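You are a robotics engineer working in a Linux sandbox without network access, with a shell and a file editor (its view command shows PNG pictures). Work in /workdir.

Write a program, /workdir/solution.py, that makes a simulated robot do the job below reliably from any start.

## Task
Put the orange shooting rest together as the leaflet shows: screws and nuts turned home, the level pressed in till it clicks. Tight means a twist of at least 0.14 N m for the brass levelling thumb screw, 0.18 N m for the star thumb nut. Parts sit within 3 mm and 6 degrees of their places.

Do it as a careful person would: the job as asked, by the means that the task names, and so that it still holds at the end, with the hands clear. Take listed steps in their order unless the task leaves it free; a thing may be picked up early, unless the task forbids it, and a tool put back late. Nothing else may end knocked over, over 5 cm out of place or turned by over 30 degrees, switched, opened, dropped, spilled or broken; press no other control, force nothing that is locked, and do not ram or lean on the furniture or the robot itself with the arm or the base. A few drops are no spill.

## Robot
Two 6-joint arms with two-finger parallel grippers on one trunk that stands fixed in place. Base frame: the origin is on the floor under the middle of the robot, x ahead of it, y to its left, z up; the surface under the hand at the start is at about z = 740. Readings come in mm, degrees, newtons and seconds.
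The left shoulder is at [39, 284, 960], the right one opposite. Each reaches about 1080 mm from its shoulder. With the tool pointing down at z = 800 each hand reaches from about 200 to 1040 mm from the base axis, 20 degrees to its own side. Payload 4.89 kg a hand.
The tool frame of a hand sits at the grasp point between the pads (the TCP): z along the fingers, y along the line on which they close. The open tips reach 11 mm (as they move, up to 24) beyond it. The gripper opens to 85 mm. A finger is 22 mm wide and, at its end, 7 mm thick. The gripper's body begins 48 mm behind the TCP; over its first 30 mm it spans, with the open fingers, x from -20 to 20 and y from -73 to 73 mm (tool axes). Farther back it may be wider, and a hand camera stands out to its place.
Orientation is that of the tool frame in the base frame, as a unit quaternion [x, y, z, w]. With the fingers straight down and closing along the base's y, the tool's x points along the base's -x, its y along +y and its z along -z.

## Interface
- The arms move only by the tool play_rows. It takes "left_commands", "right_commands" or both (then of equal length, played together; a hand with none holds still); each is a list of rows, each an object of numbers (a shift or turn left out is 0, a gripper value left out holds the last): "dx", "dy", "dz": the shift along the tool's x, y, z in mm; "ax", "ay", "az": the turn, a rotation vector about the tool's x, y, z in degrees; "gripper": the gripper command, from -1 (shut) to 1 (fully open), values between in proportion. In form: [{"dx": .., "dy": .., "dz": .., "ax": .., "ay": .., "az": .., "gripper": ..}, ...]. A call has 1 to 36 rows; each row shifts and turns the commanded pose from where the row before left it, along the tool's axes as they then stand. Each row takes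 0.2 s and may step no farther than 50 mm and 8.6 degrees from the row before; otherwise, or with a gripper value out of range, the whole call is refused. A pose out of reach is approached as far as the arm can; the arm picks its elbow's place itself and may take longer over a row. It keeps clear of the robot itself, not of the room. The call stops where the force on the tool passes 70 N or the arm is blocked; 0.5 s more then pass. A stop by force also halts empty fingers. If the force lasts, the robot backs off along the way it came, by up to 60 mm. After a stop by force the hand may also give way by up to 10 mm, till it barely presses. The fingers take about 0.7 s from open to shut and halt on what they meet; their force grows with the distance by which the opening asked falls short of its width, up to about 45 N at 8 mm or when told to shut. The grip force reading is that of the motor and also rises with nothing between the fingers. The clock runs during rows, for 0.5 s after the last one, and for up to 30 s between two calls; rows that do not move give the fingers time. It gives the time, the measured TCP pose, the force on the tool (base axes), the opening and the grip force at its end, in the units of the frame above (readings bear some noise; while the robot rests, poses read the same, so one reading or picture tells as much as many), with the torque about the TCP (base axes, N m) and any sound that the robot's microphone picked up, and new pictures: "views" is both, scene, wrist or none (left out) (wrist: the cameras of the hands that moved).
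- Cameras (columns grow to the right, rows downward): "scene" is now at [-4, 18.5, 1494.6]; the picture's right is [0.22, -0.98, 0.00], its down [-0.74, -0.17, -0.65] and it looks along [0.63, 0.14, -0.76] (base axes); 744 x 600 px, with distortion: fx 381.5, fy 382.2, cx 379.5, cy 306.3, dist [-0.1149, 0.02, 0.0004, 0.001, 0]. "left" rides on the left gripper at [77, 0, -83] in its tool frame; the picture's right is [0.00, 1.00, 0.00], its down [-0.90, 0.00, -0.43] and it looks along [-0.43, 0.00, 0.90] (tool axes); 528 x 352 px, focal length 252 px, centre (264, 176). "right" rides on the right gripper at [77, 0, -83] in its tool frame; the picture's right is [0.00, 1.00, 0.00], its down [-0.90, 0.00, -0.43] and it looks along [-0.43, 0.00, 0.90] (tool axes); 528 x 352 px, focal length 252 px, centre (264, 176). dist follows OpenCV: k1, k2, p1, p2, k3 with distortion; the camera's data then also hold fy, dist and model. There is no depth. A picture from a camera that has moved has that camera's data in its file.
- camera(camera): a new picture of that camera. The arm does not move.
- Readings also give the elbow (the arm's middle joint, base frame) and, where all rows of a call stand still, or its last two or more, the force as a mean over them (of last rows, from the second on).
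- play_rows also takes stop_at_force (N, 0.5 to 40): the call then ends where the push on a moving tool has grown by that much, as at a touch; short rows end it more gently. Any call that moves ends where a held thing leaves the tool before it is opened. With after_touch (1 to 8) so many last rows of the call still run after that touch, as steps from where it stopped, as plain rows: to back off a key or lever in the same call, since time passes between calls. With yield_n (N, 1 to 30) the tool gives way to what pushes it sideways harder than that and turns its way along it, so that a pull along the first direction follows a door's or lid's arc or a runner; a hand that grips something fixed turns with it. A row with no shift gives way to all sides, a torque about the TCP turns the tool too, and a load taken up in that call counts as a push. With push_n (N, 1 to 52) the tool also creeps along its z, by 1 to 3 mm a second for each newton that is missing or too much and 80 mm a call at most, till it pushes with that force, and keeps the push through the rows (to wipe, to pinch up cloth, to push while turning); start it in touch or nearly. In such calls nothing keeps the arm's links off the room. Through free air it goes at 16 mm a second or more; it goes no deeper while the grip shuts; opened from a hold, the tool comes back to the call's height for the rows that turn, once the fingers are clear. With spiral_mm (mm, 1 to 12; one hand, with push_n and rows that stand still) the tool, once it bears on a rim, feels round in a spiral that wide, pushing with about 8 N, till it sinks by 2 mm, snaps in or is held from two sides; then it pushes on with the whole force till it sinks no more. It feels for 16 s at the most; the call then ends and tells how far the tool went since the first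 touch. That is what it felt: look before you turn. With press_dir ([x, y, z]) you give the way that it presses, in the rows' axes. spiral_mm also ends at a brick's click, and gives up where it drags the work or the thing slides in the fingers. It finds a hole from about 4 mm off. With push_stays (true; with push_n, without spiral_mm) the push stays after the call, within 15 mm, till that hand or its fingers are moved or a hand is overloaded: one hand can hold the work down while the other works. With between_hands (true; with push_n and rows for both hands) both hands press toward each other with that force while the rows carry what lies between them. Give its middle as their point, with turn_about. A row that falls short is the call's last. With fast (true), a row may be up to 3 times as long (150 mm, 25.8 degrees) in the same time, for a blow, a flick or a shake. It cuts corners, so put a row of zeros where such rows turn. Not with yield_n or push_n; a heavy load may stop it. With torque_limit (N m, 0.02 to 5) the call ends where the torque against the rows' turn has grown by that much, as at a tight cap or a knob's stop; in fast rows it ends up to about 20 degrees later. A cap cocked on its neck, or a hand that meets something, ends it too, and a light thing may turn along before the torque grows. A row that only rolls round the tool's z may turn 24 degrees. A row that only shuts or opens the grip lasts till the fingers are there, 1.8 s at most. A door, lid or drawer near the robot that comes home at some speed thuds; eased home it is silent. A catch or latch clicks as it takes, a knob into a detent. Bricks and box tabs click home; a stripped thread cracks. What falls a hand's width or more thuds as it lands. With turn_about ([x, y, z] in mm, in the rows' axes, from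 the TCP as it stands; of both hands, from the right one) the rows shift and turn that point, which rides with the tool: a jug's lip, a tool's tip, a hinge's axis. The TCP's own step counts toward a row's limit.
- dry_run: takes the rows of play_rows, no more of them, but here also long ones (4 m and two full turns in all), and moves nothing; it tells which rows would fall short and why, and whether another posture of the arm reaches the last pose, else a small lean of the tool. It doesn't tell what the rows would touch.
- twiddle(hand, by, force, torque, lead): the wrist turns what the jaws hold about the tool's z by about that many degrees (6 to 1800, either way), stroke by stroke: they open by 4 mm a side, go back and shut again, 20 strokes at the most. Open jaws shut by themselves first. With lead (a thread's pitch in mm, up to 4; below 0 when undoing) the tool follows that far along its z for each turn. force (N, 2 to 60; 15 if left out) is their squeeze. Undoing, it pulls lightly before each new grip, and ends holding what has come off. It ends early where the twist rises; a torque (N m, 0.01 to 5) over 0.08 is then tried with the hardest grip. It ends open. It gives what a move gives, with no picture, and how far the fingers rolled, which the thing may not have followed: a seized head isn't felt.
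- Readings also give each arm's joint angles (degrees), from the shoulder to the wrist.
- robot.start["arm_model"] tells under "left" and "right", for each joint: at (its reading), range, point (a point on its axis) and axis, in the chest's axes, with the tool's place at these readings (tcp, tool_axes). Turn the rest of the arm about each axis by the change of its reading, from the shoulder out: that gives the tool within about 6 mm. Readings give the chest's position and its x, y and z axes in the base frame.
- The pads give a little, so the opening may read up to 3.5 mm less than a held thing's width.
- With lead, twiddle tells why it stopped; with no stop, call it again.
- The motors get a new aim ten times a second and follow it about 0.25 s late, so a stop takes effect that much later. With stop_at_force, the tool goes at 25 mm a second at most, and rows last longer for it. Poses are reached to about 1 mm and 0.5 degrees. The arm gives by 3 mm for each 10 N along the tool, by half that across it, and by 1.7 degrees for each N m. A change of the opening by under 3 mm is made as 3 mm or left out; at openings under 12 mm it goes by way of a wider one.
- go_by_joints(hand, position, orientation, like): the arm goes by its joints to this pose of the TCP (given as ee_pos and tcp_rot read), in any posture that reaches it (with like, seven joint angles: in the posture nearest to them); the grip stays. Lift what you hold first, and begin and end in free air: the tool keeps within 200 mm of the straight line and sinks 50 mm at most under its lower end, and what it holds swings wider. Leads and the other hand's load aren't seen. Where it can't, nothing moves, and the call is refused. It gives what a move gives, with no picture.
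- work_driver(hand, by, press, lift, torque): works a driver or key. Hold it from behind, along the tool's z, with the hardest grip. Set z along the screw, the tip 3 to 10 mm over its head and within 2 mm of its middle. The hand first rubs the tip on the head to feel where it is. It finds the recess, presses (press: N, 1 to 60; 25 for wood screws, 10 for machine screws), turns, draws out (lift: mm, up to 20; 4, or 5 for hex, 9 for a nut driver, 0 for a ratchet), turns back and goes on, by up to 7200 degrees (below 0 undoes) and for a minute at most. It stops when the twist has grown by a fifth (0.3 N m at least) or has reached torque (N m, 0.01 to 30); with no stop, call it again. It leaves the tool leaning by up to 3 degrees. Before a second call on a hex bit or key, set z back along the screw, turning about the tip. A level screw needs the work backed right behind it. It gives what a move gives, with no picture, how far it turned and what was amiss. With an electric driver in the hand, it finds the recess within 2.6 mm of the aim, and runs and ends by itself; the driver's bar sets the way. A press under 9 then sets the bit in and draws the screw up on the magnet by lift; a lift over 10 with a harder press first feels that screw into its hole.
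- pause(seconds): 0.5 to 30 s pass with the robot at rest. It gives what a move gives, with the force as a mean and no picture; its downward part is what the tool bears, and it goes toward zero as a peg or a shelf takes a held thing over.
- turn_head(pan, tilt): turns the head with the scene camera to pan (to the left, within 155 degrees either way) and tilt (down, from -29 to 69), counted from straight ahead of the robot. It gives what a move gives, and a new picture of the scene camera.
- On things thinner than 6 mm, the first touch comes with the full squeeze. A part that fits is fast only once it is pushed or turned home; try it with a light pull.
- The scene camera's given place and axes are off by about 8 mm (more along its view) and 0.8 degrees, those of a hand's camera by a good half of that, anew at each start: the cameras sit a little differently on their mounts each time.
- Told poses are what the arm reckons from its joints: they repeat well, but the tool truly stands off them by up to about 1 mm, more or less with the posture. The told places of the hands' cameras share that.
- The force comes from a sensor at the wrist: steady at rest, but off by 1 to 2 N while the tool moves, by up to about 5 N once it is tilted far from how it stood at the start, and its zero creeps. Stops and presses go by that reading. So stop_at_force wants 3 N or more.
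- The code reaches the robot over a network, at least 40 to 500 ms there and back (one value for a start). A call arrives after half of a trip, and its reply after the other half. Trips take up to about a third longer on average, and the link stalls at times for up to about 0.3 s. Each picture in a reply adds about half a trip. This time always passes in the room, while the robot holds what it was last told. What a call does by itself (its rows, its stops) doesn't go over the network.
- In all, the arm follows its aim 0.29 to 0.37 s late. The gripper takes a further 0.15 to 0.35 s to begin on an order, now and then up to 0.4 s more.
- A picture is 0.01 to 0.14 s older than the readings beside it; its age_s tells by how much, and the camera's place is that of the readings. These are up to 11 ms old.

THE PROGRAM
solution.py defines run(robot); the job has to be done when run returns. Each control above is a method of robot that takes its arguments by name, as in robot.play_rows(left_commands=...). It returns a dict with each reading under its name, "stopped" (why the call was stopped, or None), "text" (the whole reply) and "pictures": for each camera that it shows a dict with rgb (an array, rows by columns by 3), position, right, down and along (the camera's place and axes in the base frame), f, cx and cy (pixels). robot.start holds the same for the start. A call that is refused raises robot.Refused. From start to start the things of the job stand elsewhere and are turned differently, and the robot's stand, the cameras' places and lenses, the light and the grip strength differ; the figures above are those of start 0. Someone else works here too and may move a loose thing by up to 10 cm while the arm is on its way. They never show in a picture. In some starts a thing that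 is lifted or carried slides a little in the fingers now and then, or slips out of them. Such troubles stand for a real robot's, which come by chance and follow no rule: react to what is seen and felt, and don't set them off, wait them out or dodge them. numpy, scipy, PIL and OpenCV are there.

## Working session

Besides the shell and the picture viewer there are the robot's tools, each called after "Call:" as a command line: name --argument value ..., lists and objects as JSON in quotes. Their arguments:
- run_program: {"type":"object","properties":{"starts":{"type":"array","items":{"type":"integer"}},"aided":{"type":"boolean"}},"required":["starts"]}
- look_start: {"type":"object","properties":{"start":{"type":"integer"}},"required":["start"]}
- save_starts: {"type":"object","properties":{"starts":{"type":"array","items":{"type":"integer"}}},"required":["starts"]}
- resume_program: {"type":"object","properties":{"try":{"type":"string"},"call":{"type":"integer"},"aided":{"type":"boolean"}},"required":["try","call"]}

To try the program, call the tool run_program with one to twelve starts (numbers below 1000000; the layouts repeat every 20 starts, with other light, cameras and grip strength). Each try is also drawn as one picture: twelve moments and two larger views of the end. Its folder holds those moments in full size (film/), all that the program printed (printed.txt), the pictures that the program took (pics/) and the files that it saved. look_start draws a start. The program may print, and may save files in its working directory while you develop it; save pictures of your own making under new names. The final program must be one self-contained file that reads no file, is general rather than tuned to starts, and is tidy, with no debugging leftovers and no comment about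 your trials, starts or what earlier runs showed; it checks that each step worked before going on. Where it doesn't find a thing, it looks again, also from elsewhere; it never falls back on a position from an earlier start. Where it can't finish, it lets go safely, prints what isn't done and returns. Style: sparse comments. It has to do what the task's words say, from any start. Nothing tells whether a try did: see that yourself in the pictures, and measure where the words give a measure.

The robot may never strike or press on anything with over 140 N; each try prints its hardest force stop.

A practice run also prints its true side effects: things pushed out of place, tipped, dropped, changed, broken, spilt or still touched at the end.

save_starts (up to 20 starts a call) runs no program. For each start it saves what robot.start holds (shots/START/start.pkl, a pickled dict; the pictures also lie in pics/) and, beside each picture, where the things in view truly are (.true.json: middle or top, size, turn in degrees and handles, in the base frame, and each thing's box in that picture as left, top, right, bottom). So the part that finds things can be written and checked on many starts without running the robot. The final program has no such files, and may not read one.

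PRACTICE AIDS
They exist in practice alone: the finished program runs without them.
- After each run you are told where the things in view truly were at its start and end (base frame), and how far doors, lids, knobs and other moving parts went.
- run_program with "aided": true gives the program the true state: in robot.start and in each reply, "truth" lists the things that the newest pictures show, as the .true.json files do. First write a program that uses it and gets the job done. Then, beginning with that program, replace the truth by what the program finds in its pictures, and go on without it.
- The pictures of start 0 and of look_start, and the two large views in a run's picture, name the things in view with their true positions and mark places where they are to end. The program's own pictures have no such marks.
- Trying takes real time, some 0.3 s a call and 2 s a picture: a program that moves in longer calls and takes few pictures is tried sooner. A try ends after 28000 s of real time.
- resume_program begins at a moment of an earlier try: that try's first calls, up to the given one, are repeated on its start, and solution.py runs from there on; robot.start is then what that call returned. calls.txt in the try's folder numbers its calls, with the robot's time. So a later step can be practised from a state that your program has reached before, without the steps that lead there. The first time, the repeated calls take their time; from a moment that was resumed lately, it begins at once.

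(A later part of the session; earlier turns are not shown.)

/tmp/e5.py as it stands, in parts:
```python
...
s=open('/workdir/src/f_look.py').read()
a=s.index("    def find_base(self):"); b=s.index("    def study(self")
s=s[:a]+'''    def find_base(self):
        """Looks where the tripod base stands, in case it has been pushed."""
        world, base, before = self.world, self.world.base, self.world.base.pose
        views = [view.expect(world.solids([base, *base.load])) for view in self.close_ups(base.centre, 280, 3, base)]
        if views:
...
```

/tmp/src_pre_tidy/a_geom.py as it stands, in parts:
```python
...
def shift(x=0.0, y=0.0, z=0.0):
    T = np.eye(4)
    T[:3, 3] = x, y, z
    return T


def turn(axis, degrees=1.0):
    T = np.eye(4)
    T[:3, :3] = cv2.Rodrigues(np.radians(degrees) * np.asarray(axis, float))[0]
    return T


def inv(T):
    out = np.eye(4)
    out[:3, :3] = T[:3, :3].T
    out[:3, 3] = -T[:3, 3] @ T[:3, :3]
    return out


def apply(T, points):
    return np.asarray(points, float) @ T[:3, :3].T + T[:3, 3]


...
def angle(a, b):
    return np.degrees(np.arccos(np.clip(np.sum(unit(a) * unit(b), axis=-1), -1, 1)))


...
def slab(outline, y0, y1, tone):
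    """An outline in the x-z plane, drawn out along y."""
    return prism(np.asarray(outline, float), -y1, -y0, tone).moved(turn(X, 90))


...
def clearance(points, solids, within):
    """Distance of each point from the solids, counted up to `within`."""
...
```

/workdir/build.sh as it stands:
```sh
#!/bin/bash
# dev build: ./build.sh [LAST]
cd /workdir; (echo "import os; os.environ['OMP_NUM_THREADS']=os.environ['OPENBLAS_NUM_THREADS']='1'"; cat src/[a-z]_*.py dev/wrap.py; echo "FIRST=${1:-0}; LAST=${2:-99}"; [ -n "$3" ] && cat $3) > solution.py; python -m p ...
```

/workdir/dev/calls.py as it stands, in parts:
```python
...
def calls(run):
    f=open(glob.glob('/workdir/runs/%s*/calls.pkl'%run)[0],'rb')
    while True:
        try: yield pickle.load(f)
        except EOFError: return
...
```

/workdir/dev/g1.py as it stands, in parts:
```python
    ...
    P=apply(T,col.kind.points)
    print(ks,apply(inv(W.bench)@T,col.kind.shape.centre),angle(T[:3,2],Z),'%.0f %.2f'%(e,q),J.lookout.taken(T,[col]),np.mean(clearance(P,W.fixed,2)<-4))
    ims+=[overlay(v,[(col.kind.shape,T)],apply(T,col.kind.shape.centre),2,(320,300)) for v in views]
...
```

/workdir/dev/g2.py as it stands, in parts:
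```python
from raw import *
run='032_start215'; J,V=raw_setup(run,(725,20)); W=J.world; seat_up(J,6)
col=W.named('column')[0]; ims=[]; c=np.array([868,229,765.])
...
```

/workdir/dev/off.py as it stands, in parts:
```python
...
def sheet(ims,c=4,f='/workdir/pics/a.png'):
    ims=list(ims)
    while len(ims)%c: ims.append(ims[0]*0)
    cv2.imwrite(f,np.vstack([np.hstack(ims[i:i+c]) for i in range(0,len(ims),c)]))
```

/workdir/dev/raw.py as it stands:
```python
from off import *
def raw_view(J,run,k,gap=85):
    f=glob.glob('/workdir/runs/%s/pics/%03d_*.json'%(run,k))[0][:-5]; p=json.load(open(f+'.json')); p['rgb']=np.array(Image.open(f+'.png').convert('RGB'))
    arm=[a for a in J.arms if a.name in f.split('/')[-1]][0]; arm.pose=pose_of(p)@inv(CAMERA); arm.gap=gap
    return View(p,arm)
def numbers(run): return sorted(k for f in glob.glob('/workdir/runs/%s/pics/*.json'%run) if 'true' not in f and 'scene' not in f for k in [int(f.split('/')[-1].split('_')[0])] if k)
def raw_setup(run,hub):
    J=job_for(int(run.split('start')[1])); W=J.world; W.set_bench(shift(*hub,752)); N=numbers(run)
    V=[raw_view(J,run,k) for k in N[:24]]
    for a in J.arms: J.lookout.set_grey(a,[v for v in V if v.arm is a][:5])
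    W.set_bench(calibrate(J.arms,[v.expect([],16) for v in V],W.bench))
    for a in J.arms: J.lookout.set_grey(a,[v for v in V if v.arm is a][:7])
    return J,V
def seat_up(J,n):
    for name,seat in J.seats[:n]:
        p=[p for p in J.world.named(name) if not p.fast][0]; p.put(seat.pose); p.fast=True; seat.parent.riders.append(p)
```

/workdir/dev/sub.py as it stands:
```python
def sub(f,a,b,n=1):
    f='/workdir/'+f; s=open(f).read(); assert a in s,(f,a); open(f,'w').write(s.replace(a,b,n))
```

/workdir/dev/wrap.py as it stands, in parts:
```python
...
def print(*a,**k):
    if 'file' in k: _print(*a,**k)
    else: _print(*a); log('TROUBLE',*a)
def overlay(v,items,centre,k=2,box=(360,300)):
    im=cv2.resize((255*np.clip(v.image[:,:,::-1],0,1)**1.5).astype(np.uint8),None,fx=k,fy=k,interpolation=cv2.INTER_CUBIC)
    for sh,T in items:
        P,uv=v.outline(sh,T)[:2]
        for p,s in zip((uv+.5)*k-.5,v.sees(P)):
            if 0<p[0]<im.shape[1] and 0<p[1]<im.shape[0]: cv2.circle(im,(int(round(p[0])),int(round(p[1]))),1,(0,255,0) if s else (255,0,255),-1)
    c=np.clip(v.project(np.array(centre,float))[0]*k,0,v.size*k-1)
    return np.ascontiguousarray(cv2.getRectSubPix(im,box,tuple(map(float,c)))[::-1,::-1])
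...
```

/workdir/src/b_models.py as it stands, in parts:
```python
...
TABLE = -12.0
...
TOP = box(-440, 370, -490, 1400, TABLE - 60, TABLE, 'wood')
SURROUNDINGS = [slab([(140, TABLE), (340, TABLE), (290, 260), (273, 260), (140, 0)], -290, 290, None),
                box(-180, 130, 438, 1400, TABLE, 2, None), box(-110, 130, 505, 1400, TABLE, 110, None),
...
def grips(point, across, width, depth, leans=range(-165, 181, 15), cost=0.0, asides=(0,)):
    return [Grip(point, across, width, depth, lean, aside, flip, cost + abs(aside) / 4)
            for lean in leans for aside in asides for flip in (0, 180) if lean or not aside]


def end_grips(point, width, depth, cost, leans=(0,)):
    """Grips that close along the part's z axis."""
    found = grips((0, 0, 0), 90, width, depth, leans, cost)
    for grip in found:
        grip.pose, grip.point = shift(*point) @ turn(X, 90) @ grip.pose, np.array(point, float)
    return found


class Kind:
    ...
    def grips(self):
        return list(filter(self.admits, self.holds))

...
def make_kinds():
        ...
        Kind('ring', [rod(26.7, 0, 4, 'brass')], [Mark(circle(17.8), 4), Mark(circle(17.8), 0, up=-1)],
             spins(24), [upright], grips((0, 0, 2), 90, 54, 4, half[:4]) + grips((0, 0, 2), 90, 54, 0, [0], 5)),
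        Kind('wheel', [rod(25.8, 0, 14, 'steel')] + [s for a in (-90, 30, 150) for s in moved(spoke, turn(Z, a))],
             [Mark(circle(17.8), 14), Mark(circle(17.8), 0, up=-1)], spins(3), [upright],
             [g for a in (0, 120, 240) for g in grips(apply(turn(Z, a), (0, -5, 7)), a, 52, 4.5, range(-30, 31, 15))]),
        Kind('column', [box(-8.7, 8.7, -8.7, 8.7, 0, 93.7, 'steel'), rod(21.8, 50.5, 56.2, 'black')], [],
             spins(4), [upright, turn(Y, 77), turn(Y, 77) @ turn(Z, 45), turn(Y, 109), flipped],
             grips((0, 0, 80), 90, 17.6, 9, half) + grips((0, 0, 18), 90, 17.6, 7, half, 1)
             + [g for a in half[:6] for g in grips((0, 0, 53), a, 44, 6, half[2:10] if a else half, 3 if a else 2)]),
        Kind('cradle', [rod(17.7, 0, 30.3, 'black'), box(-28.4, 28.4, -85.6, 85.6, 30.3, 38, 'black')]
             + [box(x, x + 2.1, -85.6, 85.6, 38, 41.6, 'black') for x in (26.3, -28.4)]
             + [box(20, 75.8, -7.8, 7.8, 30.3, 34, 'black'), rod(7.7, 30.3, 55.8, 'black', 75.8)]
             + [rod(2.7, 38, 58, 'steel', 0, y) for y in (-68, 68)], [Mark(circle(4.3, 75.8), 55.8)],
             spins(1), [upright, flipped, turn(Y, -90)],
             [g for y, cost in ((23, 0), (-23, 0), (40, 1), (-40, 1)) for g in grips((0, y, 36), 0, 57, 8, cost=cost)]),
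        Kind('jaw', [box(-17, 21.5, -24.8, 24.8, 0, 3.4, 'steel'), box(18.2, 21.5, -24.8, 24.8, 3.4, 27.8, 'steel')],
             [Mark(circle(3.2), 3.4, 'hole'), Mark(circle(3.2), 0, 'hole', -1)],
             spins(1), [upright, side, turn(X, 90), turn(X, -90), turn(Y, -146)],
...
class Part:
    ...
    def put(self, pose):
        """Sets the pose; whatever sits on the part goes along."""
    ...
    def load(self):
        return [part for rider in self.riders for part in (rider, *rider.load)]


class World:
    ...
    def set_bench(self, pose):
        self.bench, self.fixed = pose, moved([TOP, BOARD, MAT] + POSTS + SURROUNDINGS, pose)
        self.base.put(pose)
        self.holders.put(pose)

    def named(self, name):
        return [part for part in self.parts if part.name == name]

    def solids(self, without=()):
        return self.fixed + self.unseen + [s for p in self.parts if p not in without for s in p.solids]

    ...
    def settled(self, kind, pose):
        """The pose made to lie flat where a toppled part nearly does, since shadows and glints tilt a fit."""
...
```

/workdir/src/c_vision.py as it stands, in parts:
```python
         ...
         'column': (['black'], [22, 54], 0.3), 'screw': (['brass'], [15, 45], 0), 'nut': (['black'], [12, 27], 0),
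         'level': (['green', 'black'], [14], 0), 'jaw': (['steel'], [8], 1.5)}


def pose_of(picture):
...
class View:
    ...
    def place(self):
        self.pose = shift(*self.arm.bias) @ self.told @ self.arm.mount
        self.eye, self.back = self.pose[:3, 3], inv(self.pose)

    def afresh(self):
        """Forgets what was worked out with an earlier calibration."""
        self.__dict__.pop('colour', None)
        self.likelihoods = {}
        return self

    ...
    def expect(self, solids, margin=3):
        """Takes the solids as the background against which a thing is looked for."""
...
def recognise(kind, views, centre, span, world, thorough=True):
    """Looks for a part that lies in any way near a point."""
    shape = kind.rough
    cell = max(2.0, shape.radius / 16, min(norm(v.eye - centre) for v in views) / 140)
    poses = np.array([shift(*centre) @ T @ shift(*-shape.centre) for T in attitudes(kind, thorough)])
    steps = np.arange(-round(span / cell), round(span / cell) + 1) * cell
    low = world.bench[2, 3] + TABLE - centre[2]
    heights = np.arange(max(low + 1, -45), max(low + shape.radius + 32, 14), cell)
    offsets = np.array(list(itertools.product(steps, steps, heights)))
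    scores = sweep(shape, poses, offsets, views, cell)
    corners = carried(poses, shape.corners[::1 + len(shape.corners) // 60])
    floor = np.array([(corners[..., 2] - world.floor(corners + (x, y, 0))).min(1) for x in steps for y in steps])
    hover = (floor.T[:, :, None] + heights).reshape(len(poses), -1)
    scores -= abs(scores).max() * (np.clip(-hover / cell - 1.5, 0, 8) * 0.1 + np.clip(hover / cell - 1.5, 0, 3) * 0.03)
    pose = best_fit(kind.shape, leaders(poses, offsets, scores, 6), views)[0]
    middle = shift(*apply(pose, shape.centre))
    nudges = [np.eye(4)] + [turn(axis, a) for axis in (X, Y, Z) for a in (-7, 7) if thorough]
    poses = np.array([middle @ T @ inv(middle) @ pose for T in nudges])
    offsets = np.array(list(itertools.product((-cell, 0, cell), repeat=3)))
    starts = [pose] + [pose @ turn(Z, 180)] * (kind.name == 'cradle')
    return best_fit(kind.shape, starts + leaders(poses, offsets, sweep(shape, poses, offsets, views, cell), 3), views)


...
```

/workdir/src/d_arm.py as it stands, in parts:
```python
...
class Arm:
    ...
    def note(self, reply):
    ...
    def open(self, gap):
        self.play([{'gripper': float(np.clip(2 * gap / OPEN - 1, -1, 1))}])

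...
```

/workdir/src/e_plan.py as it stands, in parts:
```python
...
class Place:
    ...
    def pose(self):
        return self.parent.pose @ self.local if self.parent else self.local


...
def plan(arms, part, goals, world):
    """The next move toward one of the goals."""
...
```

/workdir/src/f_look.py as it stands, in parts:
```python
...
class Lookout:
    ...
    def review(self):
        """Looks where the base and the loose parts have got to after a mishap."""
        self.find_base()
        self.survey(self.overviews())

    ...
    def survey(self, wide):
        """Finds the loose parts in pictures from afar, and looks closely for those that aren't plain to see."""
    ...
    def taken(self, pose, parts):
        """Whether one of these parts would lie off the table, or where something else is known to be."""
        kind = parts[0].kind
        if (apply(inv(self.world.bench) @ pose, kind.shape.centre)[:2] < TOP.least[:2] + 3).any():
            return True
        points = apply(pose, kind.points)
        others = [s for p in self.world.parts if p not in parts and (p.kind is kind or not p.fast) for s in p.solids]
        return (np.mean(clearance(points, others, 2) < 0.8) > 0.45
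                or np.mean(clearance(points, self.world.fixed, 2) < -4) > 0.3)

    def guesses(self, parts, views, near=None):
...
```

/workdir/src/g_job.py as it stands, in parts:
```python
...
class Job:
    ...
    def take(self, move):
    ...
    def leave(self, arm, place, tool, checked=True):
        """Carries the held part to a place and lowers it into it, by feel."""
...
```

View /workdir/pics/a.png

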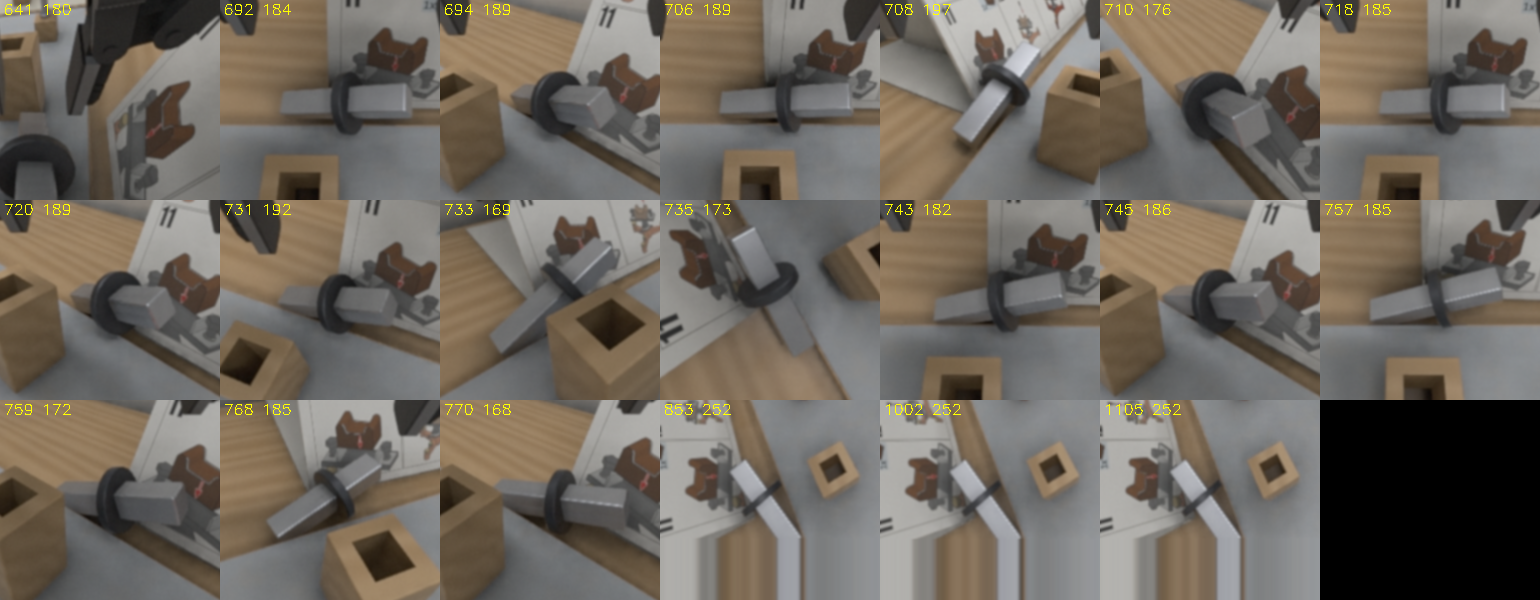

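```bash
cd /workdir && cp -r src /tmp/src_032 && cat > /tmp/e1.py <<'EOF'
import sys; sys.path.insert(0,'dev')
from sub import sub
sub('src/b_models.py',"slab([(140, TABLE), (340, TABLE), (290, 260), (273, 260), (140, 0)], -290, 290, None)","slab([(137, TABLE), (340, TABLE), (310, 260), (294, 260)], -290, 290, None)")
sub('src/b_models.py',"""             + [g for a in half[:6] for g in grips((0, 0, 53), a, 44, 6, half[2:10] if a else half, 3 if a else 2)]),""",
"""             + [g for a in half[:6] for g in grips((0, 0, 53), a, 44, 6, half[2:10] if a else half, 3 if a else 2)]
             + end_grips((0, 0, 53.35), 5.7, -13.5, 7, half[:6])),""")
sub('src/c_vision.py',"""    starts = [pose] + [pose @ turn(Z, 180)] * (kind.name == 'cradle')
""","""    starts = [pose] + [pose @ T for name, T in LOOK_ALIKES if name == kind.name]
""")
sub('src/c_vision.py',"""         'level': (['green', 'black'], [14], 0), 'jaw': (['steel'], [8], 1.5)}
""","""         'level': (['green', 'black'], [14], 0), 'jaw': (['steel'], [8], 1.5)}
LOOK_ALIKES = [('cradle', turn(Z, 180)), ('column', shift(z=106.7) @ turn(Y, 180))]
""")
EOF
python /tmp/e1.py && cd dev && cat > g3.py <<'EOF'
from raw import *
run='032_start215'; J,V=raw_setup(run,(725,20)); W=J.world; seat_up(J,6)
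col=W.named('column')[0]; ims=[]; print(len(col.kind.grips),[g.lean for g in col.kind.grips if g.width<6])
for ks in ((692,694),(706,708),(710,718),(733,735),(743,745),(757,759),(768,770)):
    views=[raw_view(J,run,k).expect(W.solids([col])) for k in ks]
    T,e,q=recognise(col.kind,views,np.array([868,229,765.]),12,W)
    P=apply(T,col.kind.points)
    print(ks,apply(inv(W.bench)@T,col.kind.shape.centre),angle(T[:3,2],Z),'%.0f %.2f'%(e,q),J.lookout.taken(T,[col]),np.mean(clearance(P,W.fixed,2)<-4))
    ims+=[overlay(v,[(col.kind.shape,T)],apply(T,col.kind.shape.centre),2,(320,300)) for v in views]
    col.put(W.settled(col.kind,T)); t=time.time()
    try:
        m=plan(J.arms,col,[J.seats[6][1]],W); print('   ',m.arm.name,m.grip.width,m.grip.lean,'tilt',angle(m.take[:3,2],-Z),angle(m.leave[:3,2],-Z),m.total,m.place.pose[:3,3],angle(m.place.pose[:3,2],Z),time.time()-t)
    except Trouble as e: print('   ',e)
sheet(ims,4)
EOF
time python g3.py
```

```text
154 [0, 0, 15, 15, 30, 30, 45, 45, 60, 60, 75, 75]
(692, 694) [137.92 199.33  18.11] 64.38572349018581 572 0.56 False 0.07177033492822966
    left 17.6 60 tilt 11.222077679426032 60.000375106337074 8.977422538939436 [724.59  20.09 776.34] 0.0030269587115884862 0.1951000690460205
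(706, 708) [138.16 199.71  18.16] 64.38506454234948 599 0.60 False 0.07416267942583732
    left 5.7 0 tilt 27.853534664458373 12.999999999999996 32.02437161759443 [424.53   7.75 750.28] 77.0 8.555526494979858
(710, 718) [138.17 200.08  17.77] 64.67482749798715 604 0.58 False 0.07655502392344497
    left 5.7 0 tilt 27.534868514903476 12.999999999999996 31.98974591390094 [424.53   7.75 750.28] 77.0 7.993067026138306
(733, 735) [140.2  202.6   16.59] 64.64310232131004 627 0.58 False 0.09569377990430622
    left 5.7 0 tilt 25.58446754737859 12.999999999999996 31.9242171425815 [424.53   7.75 750.28] 77.0 7.989442825317383
(743, 745) [139.57 202.83  17.17] 64.44862371381699 579 0.56 False 0.0861244019138756
    left 5.7 0 tilt 25.661771436343233 12.999999999999996 31.942645979553053 [424.53   7.75 750.28] 77.0 7.811166763305664
(757, 759) [142.82 205.8   15.13] 66.91643699354333 577 0.56 False 0.13157894736842105
    left 5.7 0 tilt 23.084408525243973 12.999999999999996 31.66995367024559 [424.53   7.75 750.28] 77.0 7.711683988571167
(768, 770) [148.83 207.35   9.01] 75.07406337832843 576 0.61 False 0.29904306220095694
    left 5.7 15 tilt 22.63971388536756 19.751153849476037 31.711343929806326 [424.53   7.75 750.28] 77.0 7.274899959564209
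real	0m52.535s
user	0m52.399s
sys	0m0.124s
```

View /workdir/pics/a.png

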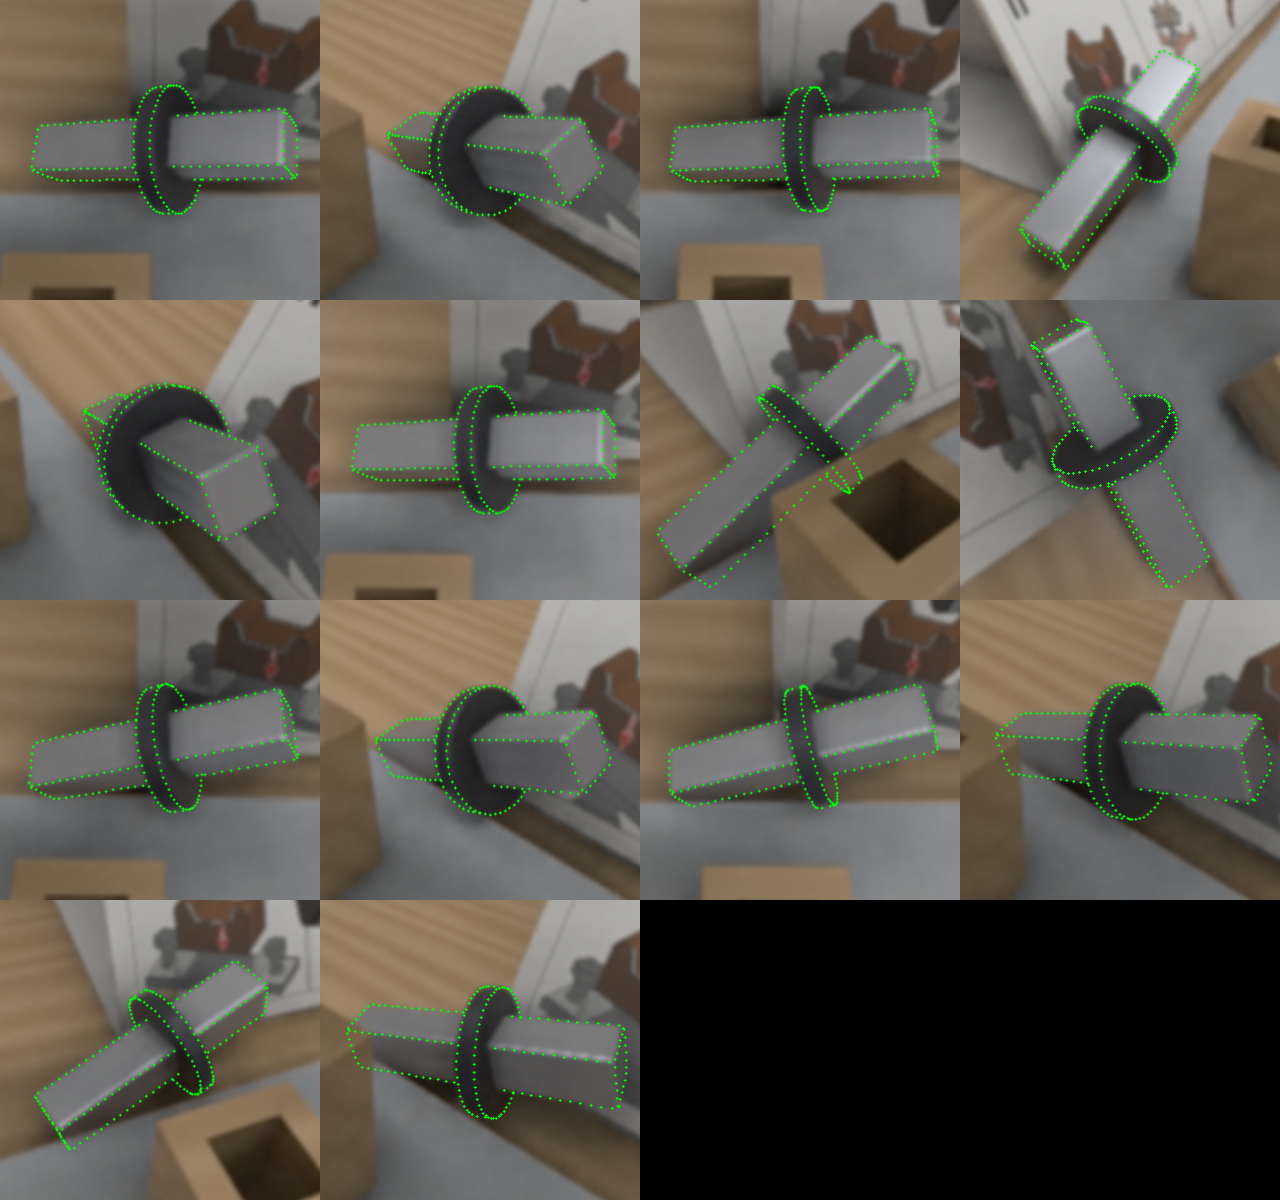

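```bash
cd /workdir && cat > /tmp/e2.py <<'EOF'
import sys; sys.path.insert(0,'dev')
from sub import sub
sub('src/f_look.py',"""        return (np.mean(clearance(points, others, 2) < 0.8) > 0.45
                or np.mean(clearance(points, self.world.fixed, 2) < -4) > 0.3)
""","""        sunk = np.any([clearance(points, [s], 2) < (-4 if s.tone else -14) for s in self.world.fixed], 0)
        return np.mean(clearance(points, others, 2) < 0.8) > 0.45 or sunk.mean() > 0.3
""")
EOF
python /tmp/e2.py && grep -n "def clearance" -A16 src/a_geom.py && cd dev && cat > g4.py <<'EOF'
from raw import *
run='032_start215'; N=numbers(run)
cams=[l.split() for l in open('/workdir/runs/%s/calls.txt'%run) if 'camera' in l]
print(len(N),len(cams)); print([(k,c[0],c[1]) for k,c in zip(N,cams) if 590<k<775])
J,V=raw_setup(run,(725,20)); W=J.world; seat_up(J,6); J.lookout.find=lambda *a,**k:None
try:
    J.lookout.survey([v.afresh() for v in V[:2]+V[6:12]+V[16:22]]); 
except Exception as e: print(e)
for p in W.parts: print(p.name,None if p.pose is None else p.centre)
pickle.dump(dict(bench=W.bench,parts=[(p.name,p.pose,p.fast) for p in W.parts],arms=[(a.mount,a.bias,a.grey) for a in J.arms]),open('ck215.pkl','wb'))
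EOF
python g4.py
```

```text
255:def clearance(points, solids, within):
256-    """Distance of each point from the solids, counted up to `within`."""
257-    flat = points.reshape(-1, 3).T
258-    out = np.full(flat.shape[1], float(within))
259-    least, most = flat.min(1) - within, flat.max(1) + within
260-    for s in solids:
261-        if (s.least < most).all() and (s.most > least).all():
262-            near = np.nonzero(flat[2] < s.most[2] + within)[0]
263-            for k in (0, 1):
264-                near = near[abs(flat[k, near] - (s.least[k] + s.most[k]) / 2) < (s.most[k] - s.least[k]) / 2 + within]
265-            out[near] = np.minimum(out[near], (s.normals @ flat[:, near] - s.offsets[:, None]).max(0))
266-    return out.reshape(points.shape[:-1])
267-
268-
269-def carried(poses, points):
270-    """The points at each of the poses."""
271-    return points @ poses[:, :3, :3].transpose(0, 2, 1) + poses[:, None, :3, 3]
389 389
[(592, '542', '1623.0'), (594, '544', '1626.9'), (596, '546', '1630.8'), (598, '548', '1634.6'), (600, '550', '1637.7'), (603, '553', '1649.2'), (606, '555', '1652.2'), (608, '557', '1655.9'), (611, '560', '1663.5'), (621, '570', '1685.3'), (630, '579', '1700.1'), (632, '581', '1703.2'), (634, '583', '1706.3'), (636, '585', '1709.4'), (638, '587', '1712.9'), (641, '590', '1717.6'), (651, '600', '1736.8'), (654, '602', '1743.5'), (656, '604', '1746.0'), (658, '606', '1752.2'), (660, '608', '1754.8'), (662, '610', '1757.8'), (664, '612', '1760.2'), (666, '614', '1764.2'), (668, '616', '1768.1'), (670, '618', '1771.8'), (672, '620', '1775.0'), (675, '623', '1782.4'), (677, '625', '1785.1'), (679, '627', '1787.9'), (681, '629', '1790.5'), (683, '631', '1794.5'), (685, '633', '1798.5'), (687, '635', '1802.3'), (689, '637', '1805.5'), (692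, '640', '1817.6'), (694, '642', '1820.3'), (706, '653', '1841.8'), (708, '655', '1845.5'), (710, '657', '1851.2'), (712, '659', '1854.0'), (714, '661', '1857.8'), (716, '663', '1861.0'), (718, '665', '1865.6'), (720, '667', '1868.2'), (731, '678', '1889.1'), (733, '680', '1892.3'), (735, '682', '1897.1'), (737, '684', '1899.7'), (739, '686', '1902.8'), (741, '688', '1905.9'), (743, '690', '1908.8'), (745, '692', '1912.2'), (757, '703', '1938.4'), (759, '705', '1941.7'), (768, '714', '1964.1'), (770, '716', '1967.0'), (772, '718', '1969.8'), (774, '720', '1973.1')]
base [736.75  20.08 772.79]
holders [664.86 231.55 771.34]
screw [787.18 128.3  789.83]
screw [786.99 -88.21 789.84]
screw [599.59  20.2  789.83]
level [649.59  20.16 800.67]
ring [724.59  20.1  810.34]
wheel [724.59  22.73 819.34]
column [799.72 205.57 804.25]
cradle [ 831.87 -287.78  782.18]
jaw [ 527.86 -413.43  752.01]
jaw [ 524.88 -202.04  754.23]
washer [ 645.1  -364.98  765.99]
washer [ 590.06 -365.31  765.79]
nut [497.84 265.28 761.81]
nut [549.57 141.87 773.22]
bag [ 776.57 -149.6   779.1 ]
pin [809.59 364.7  814.35]
```

```bash
cd /workdir && cat > dev/x5.py <<'EOF'
def restore(job):
    st=pickle.load(open('/workdir/dev/ck215.pkl','rb')); job.world.set_bench(st['bench'])
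    for p,(n,T,seat) in zip(job.world.parts,st['parts']): p.put(T); p.fast=seat
    for p in job.world.parts[2:]:
        if p.fast: job.world.base.riders.append(p)
    for a,(m,b,g) in zip(job.arms,st['arms']): a.mount,a.bias,a.grey,a.offset=m,b,g,b.copy(); a.note(job.robot.start); a.aim=a.pose
    job.lookout.review()
    return 6
EOF
./build.sh 0 7 dev/x5.py
```

```text
built
```

Call:
resume_program --try "032_start215" --call 713

```text
start 215: the program ran to its end; ended at 2304 s after 155 calls; force stops 0; side effects: none; picture: runs/033_start215/film.png
truly, at the start (base frame, mm): brass thrust ring middle [680.0, 235.0, 764.0], turned -90.0 degrees; height wheel middle [690.0, 355.0, 767.0], turned -90.0 degrees; square column middle [800.0, 205.0, 801.0], turned 119.0 degrees; black bag cradle middle [827.0, -310.0, 781.0], turned 166.0 degrees; red tipped stop pin middle [810.0, 365.0, 798.0], turned -90.0 degrees; steel side jaw middle [520.0, -206.0, 761.0], turned -123.0 degrees; white nylon washer middle [645.0, -365.0, 765.0], turned -90.0 degrees; steel side jaw middle [530.0, -413.0, 761.0], turned -6.0 degrees; white nylon washer middle [590.0, -365.0, 765.0], turned -90.0 degrees; leather sand bag middle [776.0, -150.0, 780.0], turned 4.0 degrees; brass levelling thumb screw middle [483.0, 338.0, 751.0], turned -89.0 degrees; brass levelling thumb screw middle [519.0, 214.0, 751.0], turned 53.0 degrees; brass levelling thumb screw middle [605.0, 273.0, 767.0], turned -149.0 degrees; round spirit level middle [513.0, -66.0, 749.0], turned -99.0 degrees; star thumb nut middle [498.0, 265.0, 756.0], turned -97.0 degrees; star thumb nut middle [550.0, 142.0, 768.0], turned -72.0 degrees
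truly, at the end (base frame, mm): brass thrust ring middle [724.0, 20.0, 810.0], turned -105.0 degrees; height wheel middle [723.0, 9.0, 819.0], turned -90.0 degrees; square column middle [723.0, 21.0, 823.0], turned 0.0 degrees; black bag cradle middle [827.0, -311.0, 781.0], turned 166.0 degrees; red tipped stop pin middle [810.0, 365.0, 798.0], turned -90.0 degrees; steel side jaw middle [518.0, -206.0, 761.0], turned -123.0 degrees; white nylon washer middle [645.0, -365.0, 765.0], turned -90.0 degrees; steel side jaw middle [530.0, -413.0, 761.0], turned -4.0 degrees; white nylon washer middle [590.0, -365.0, 765.0], turned -90.0 degrees; leather sand bag middle [776.0, -150.0, 780.0], turned 4.0 degrees; brass levelling thumb screw middle [786.0, 129.0, 776.0], turned 169.0 degrees; brass levelling thumb screw middle [786.0, -88.0, 777.0], turned 77.0 degrees; brass levelling thumb screw middle [598.0, 20.0, 777.0], turned 140.0 degrees; round spirit level middle [648.0, 20.0, 798.0], turned -81.0 degrees; star thumb nut middle [498.0, 265.0, 756.0], turned -97.0 degrees; star thumb nut middle [550.0, 142.0, 768.0], turned -72.0 degrees
A setback: the column slipped out of the fingers.
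```

```bash
cd /workdir && grep -v "^[0-9]* [0-9]*    \. " runs/033_start215/log.txt | cut -c1-200 | tail -50
```

```text
6 1972 guide [-0.4 -0.6  0.1] [ 0.  -0.  -0.1] q 0.68
39 2031 missing column
39 2031 === checkpoint step 6 call 39 pics 19 cpu 8 rss 337
44 2048   study column kept 538 0.59 [139.6 253.3  -3.9] tilt 75 yaw -70 | anew 539 0.59 [139.5 253.3  -4. ] tilt 75 yaw -72 
44 2048 MOVE column left w 6 lean 15 tilt 20>20 from [139.  253.6  -2. ] tilt 77 yaw -77 to [-300.   -12.6   -2.1] tilt 77 yaw -90 
47 2068 reach column q 0.63 [-0.6 -0.3 -1. ] 
57 2094 still column q 0.35 [-0.2 -0.2 -0.1] [ 0.4 -1.  -0.4] 
61 2100 height 0.2 0.0 0.0
68 2111   study column kept 957 0.62 [-301.5  -12.2   -3.4] tilt 76 yaw -88 | anew 964 0.62 [-301.4  -12.5   -3.9] tilt 75 yaw -86 
68 2111 MOVE column left w 18 lean 45 tilt 32>45 from [-301.6  -12.    -2.1] tilt 77 yaw -90 to [-0.4 -0.6 24.1] tilt 0 yaw -0 
71 2118 reach column q 0.70 [-0.3 -0.1 -2.1] 
82 2136 TROUBLE A setback: the column slipped out of the fingers.
89 2146 guide [0.1 0.1 0.1] [ 0. -0.  0.] q 0.67
122 2208 missing
126 2217   study column kept 440 0.29 [-301.2  -19.2   -2. ] tilt 77 yaw -80 | anew 968 0.59 [-299.8  -24.4   -1.8] tilt 77 yaw -47 
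126 2217 MOVE column left w 18 lean 30 tilt 48>30 from [-299.8  -24.4   -1.8] tilt 77 yaw -47 to [-0.4 -0.5 24.1] tilt 0 yaw -0 
130 2233 reach column q 0.68 [ 0.3  0.1 -0.3] 
143 2260 still column q 0.55 [ 0.4 -0.1  0.3] [ 0.6  1.2 -0.2] 
143 2260 guide [-0.2 -0.2 -0.1] [ 0.   0.  -0.1] 
145 2263 height 48.3 0 48
146 2266 height 42.5
147 2286 height 0.6
154 2298   study column kept 584 0.63 [-2.3 -0.2 24. ] tilt 0 yaw -92 | anew 583 0.63 [-2.3 -0.1 24. ] tilt 0 yaw -2 
154 2298 guide [-1.3  0.7  0.1] [ 0.  -0.   0.4] 
154 2298 SEATED column [-2.3 -0.2 24. ] tilt 0 yaw -92 misfit 0.5 2.3 [-0.5 -0.2 -0.1] 
154 2298 === checkpoint step 7 call 154 pics 51 cpu 33 rss 337
```

```bash
cd /workdir && ./build.sh
```

```text
built
```

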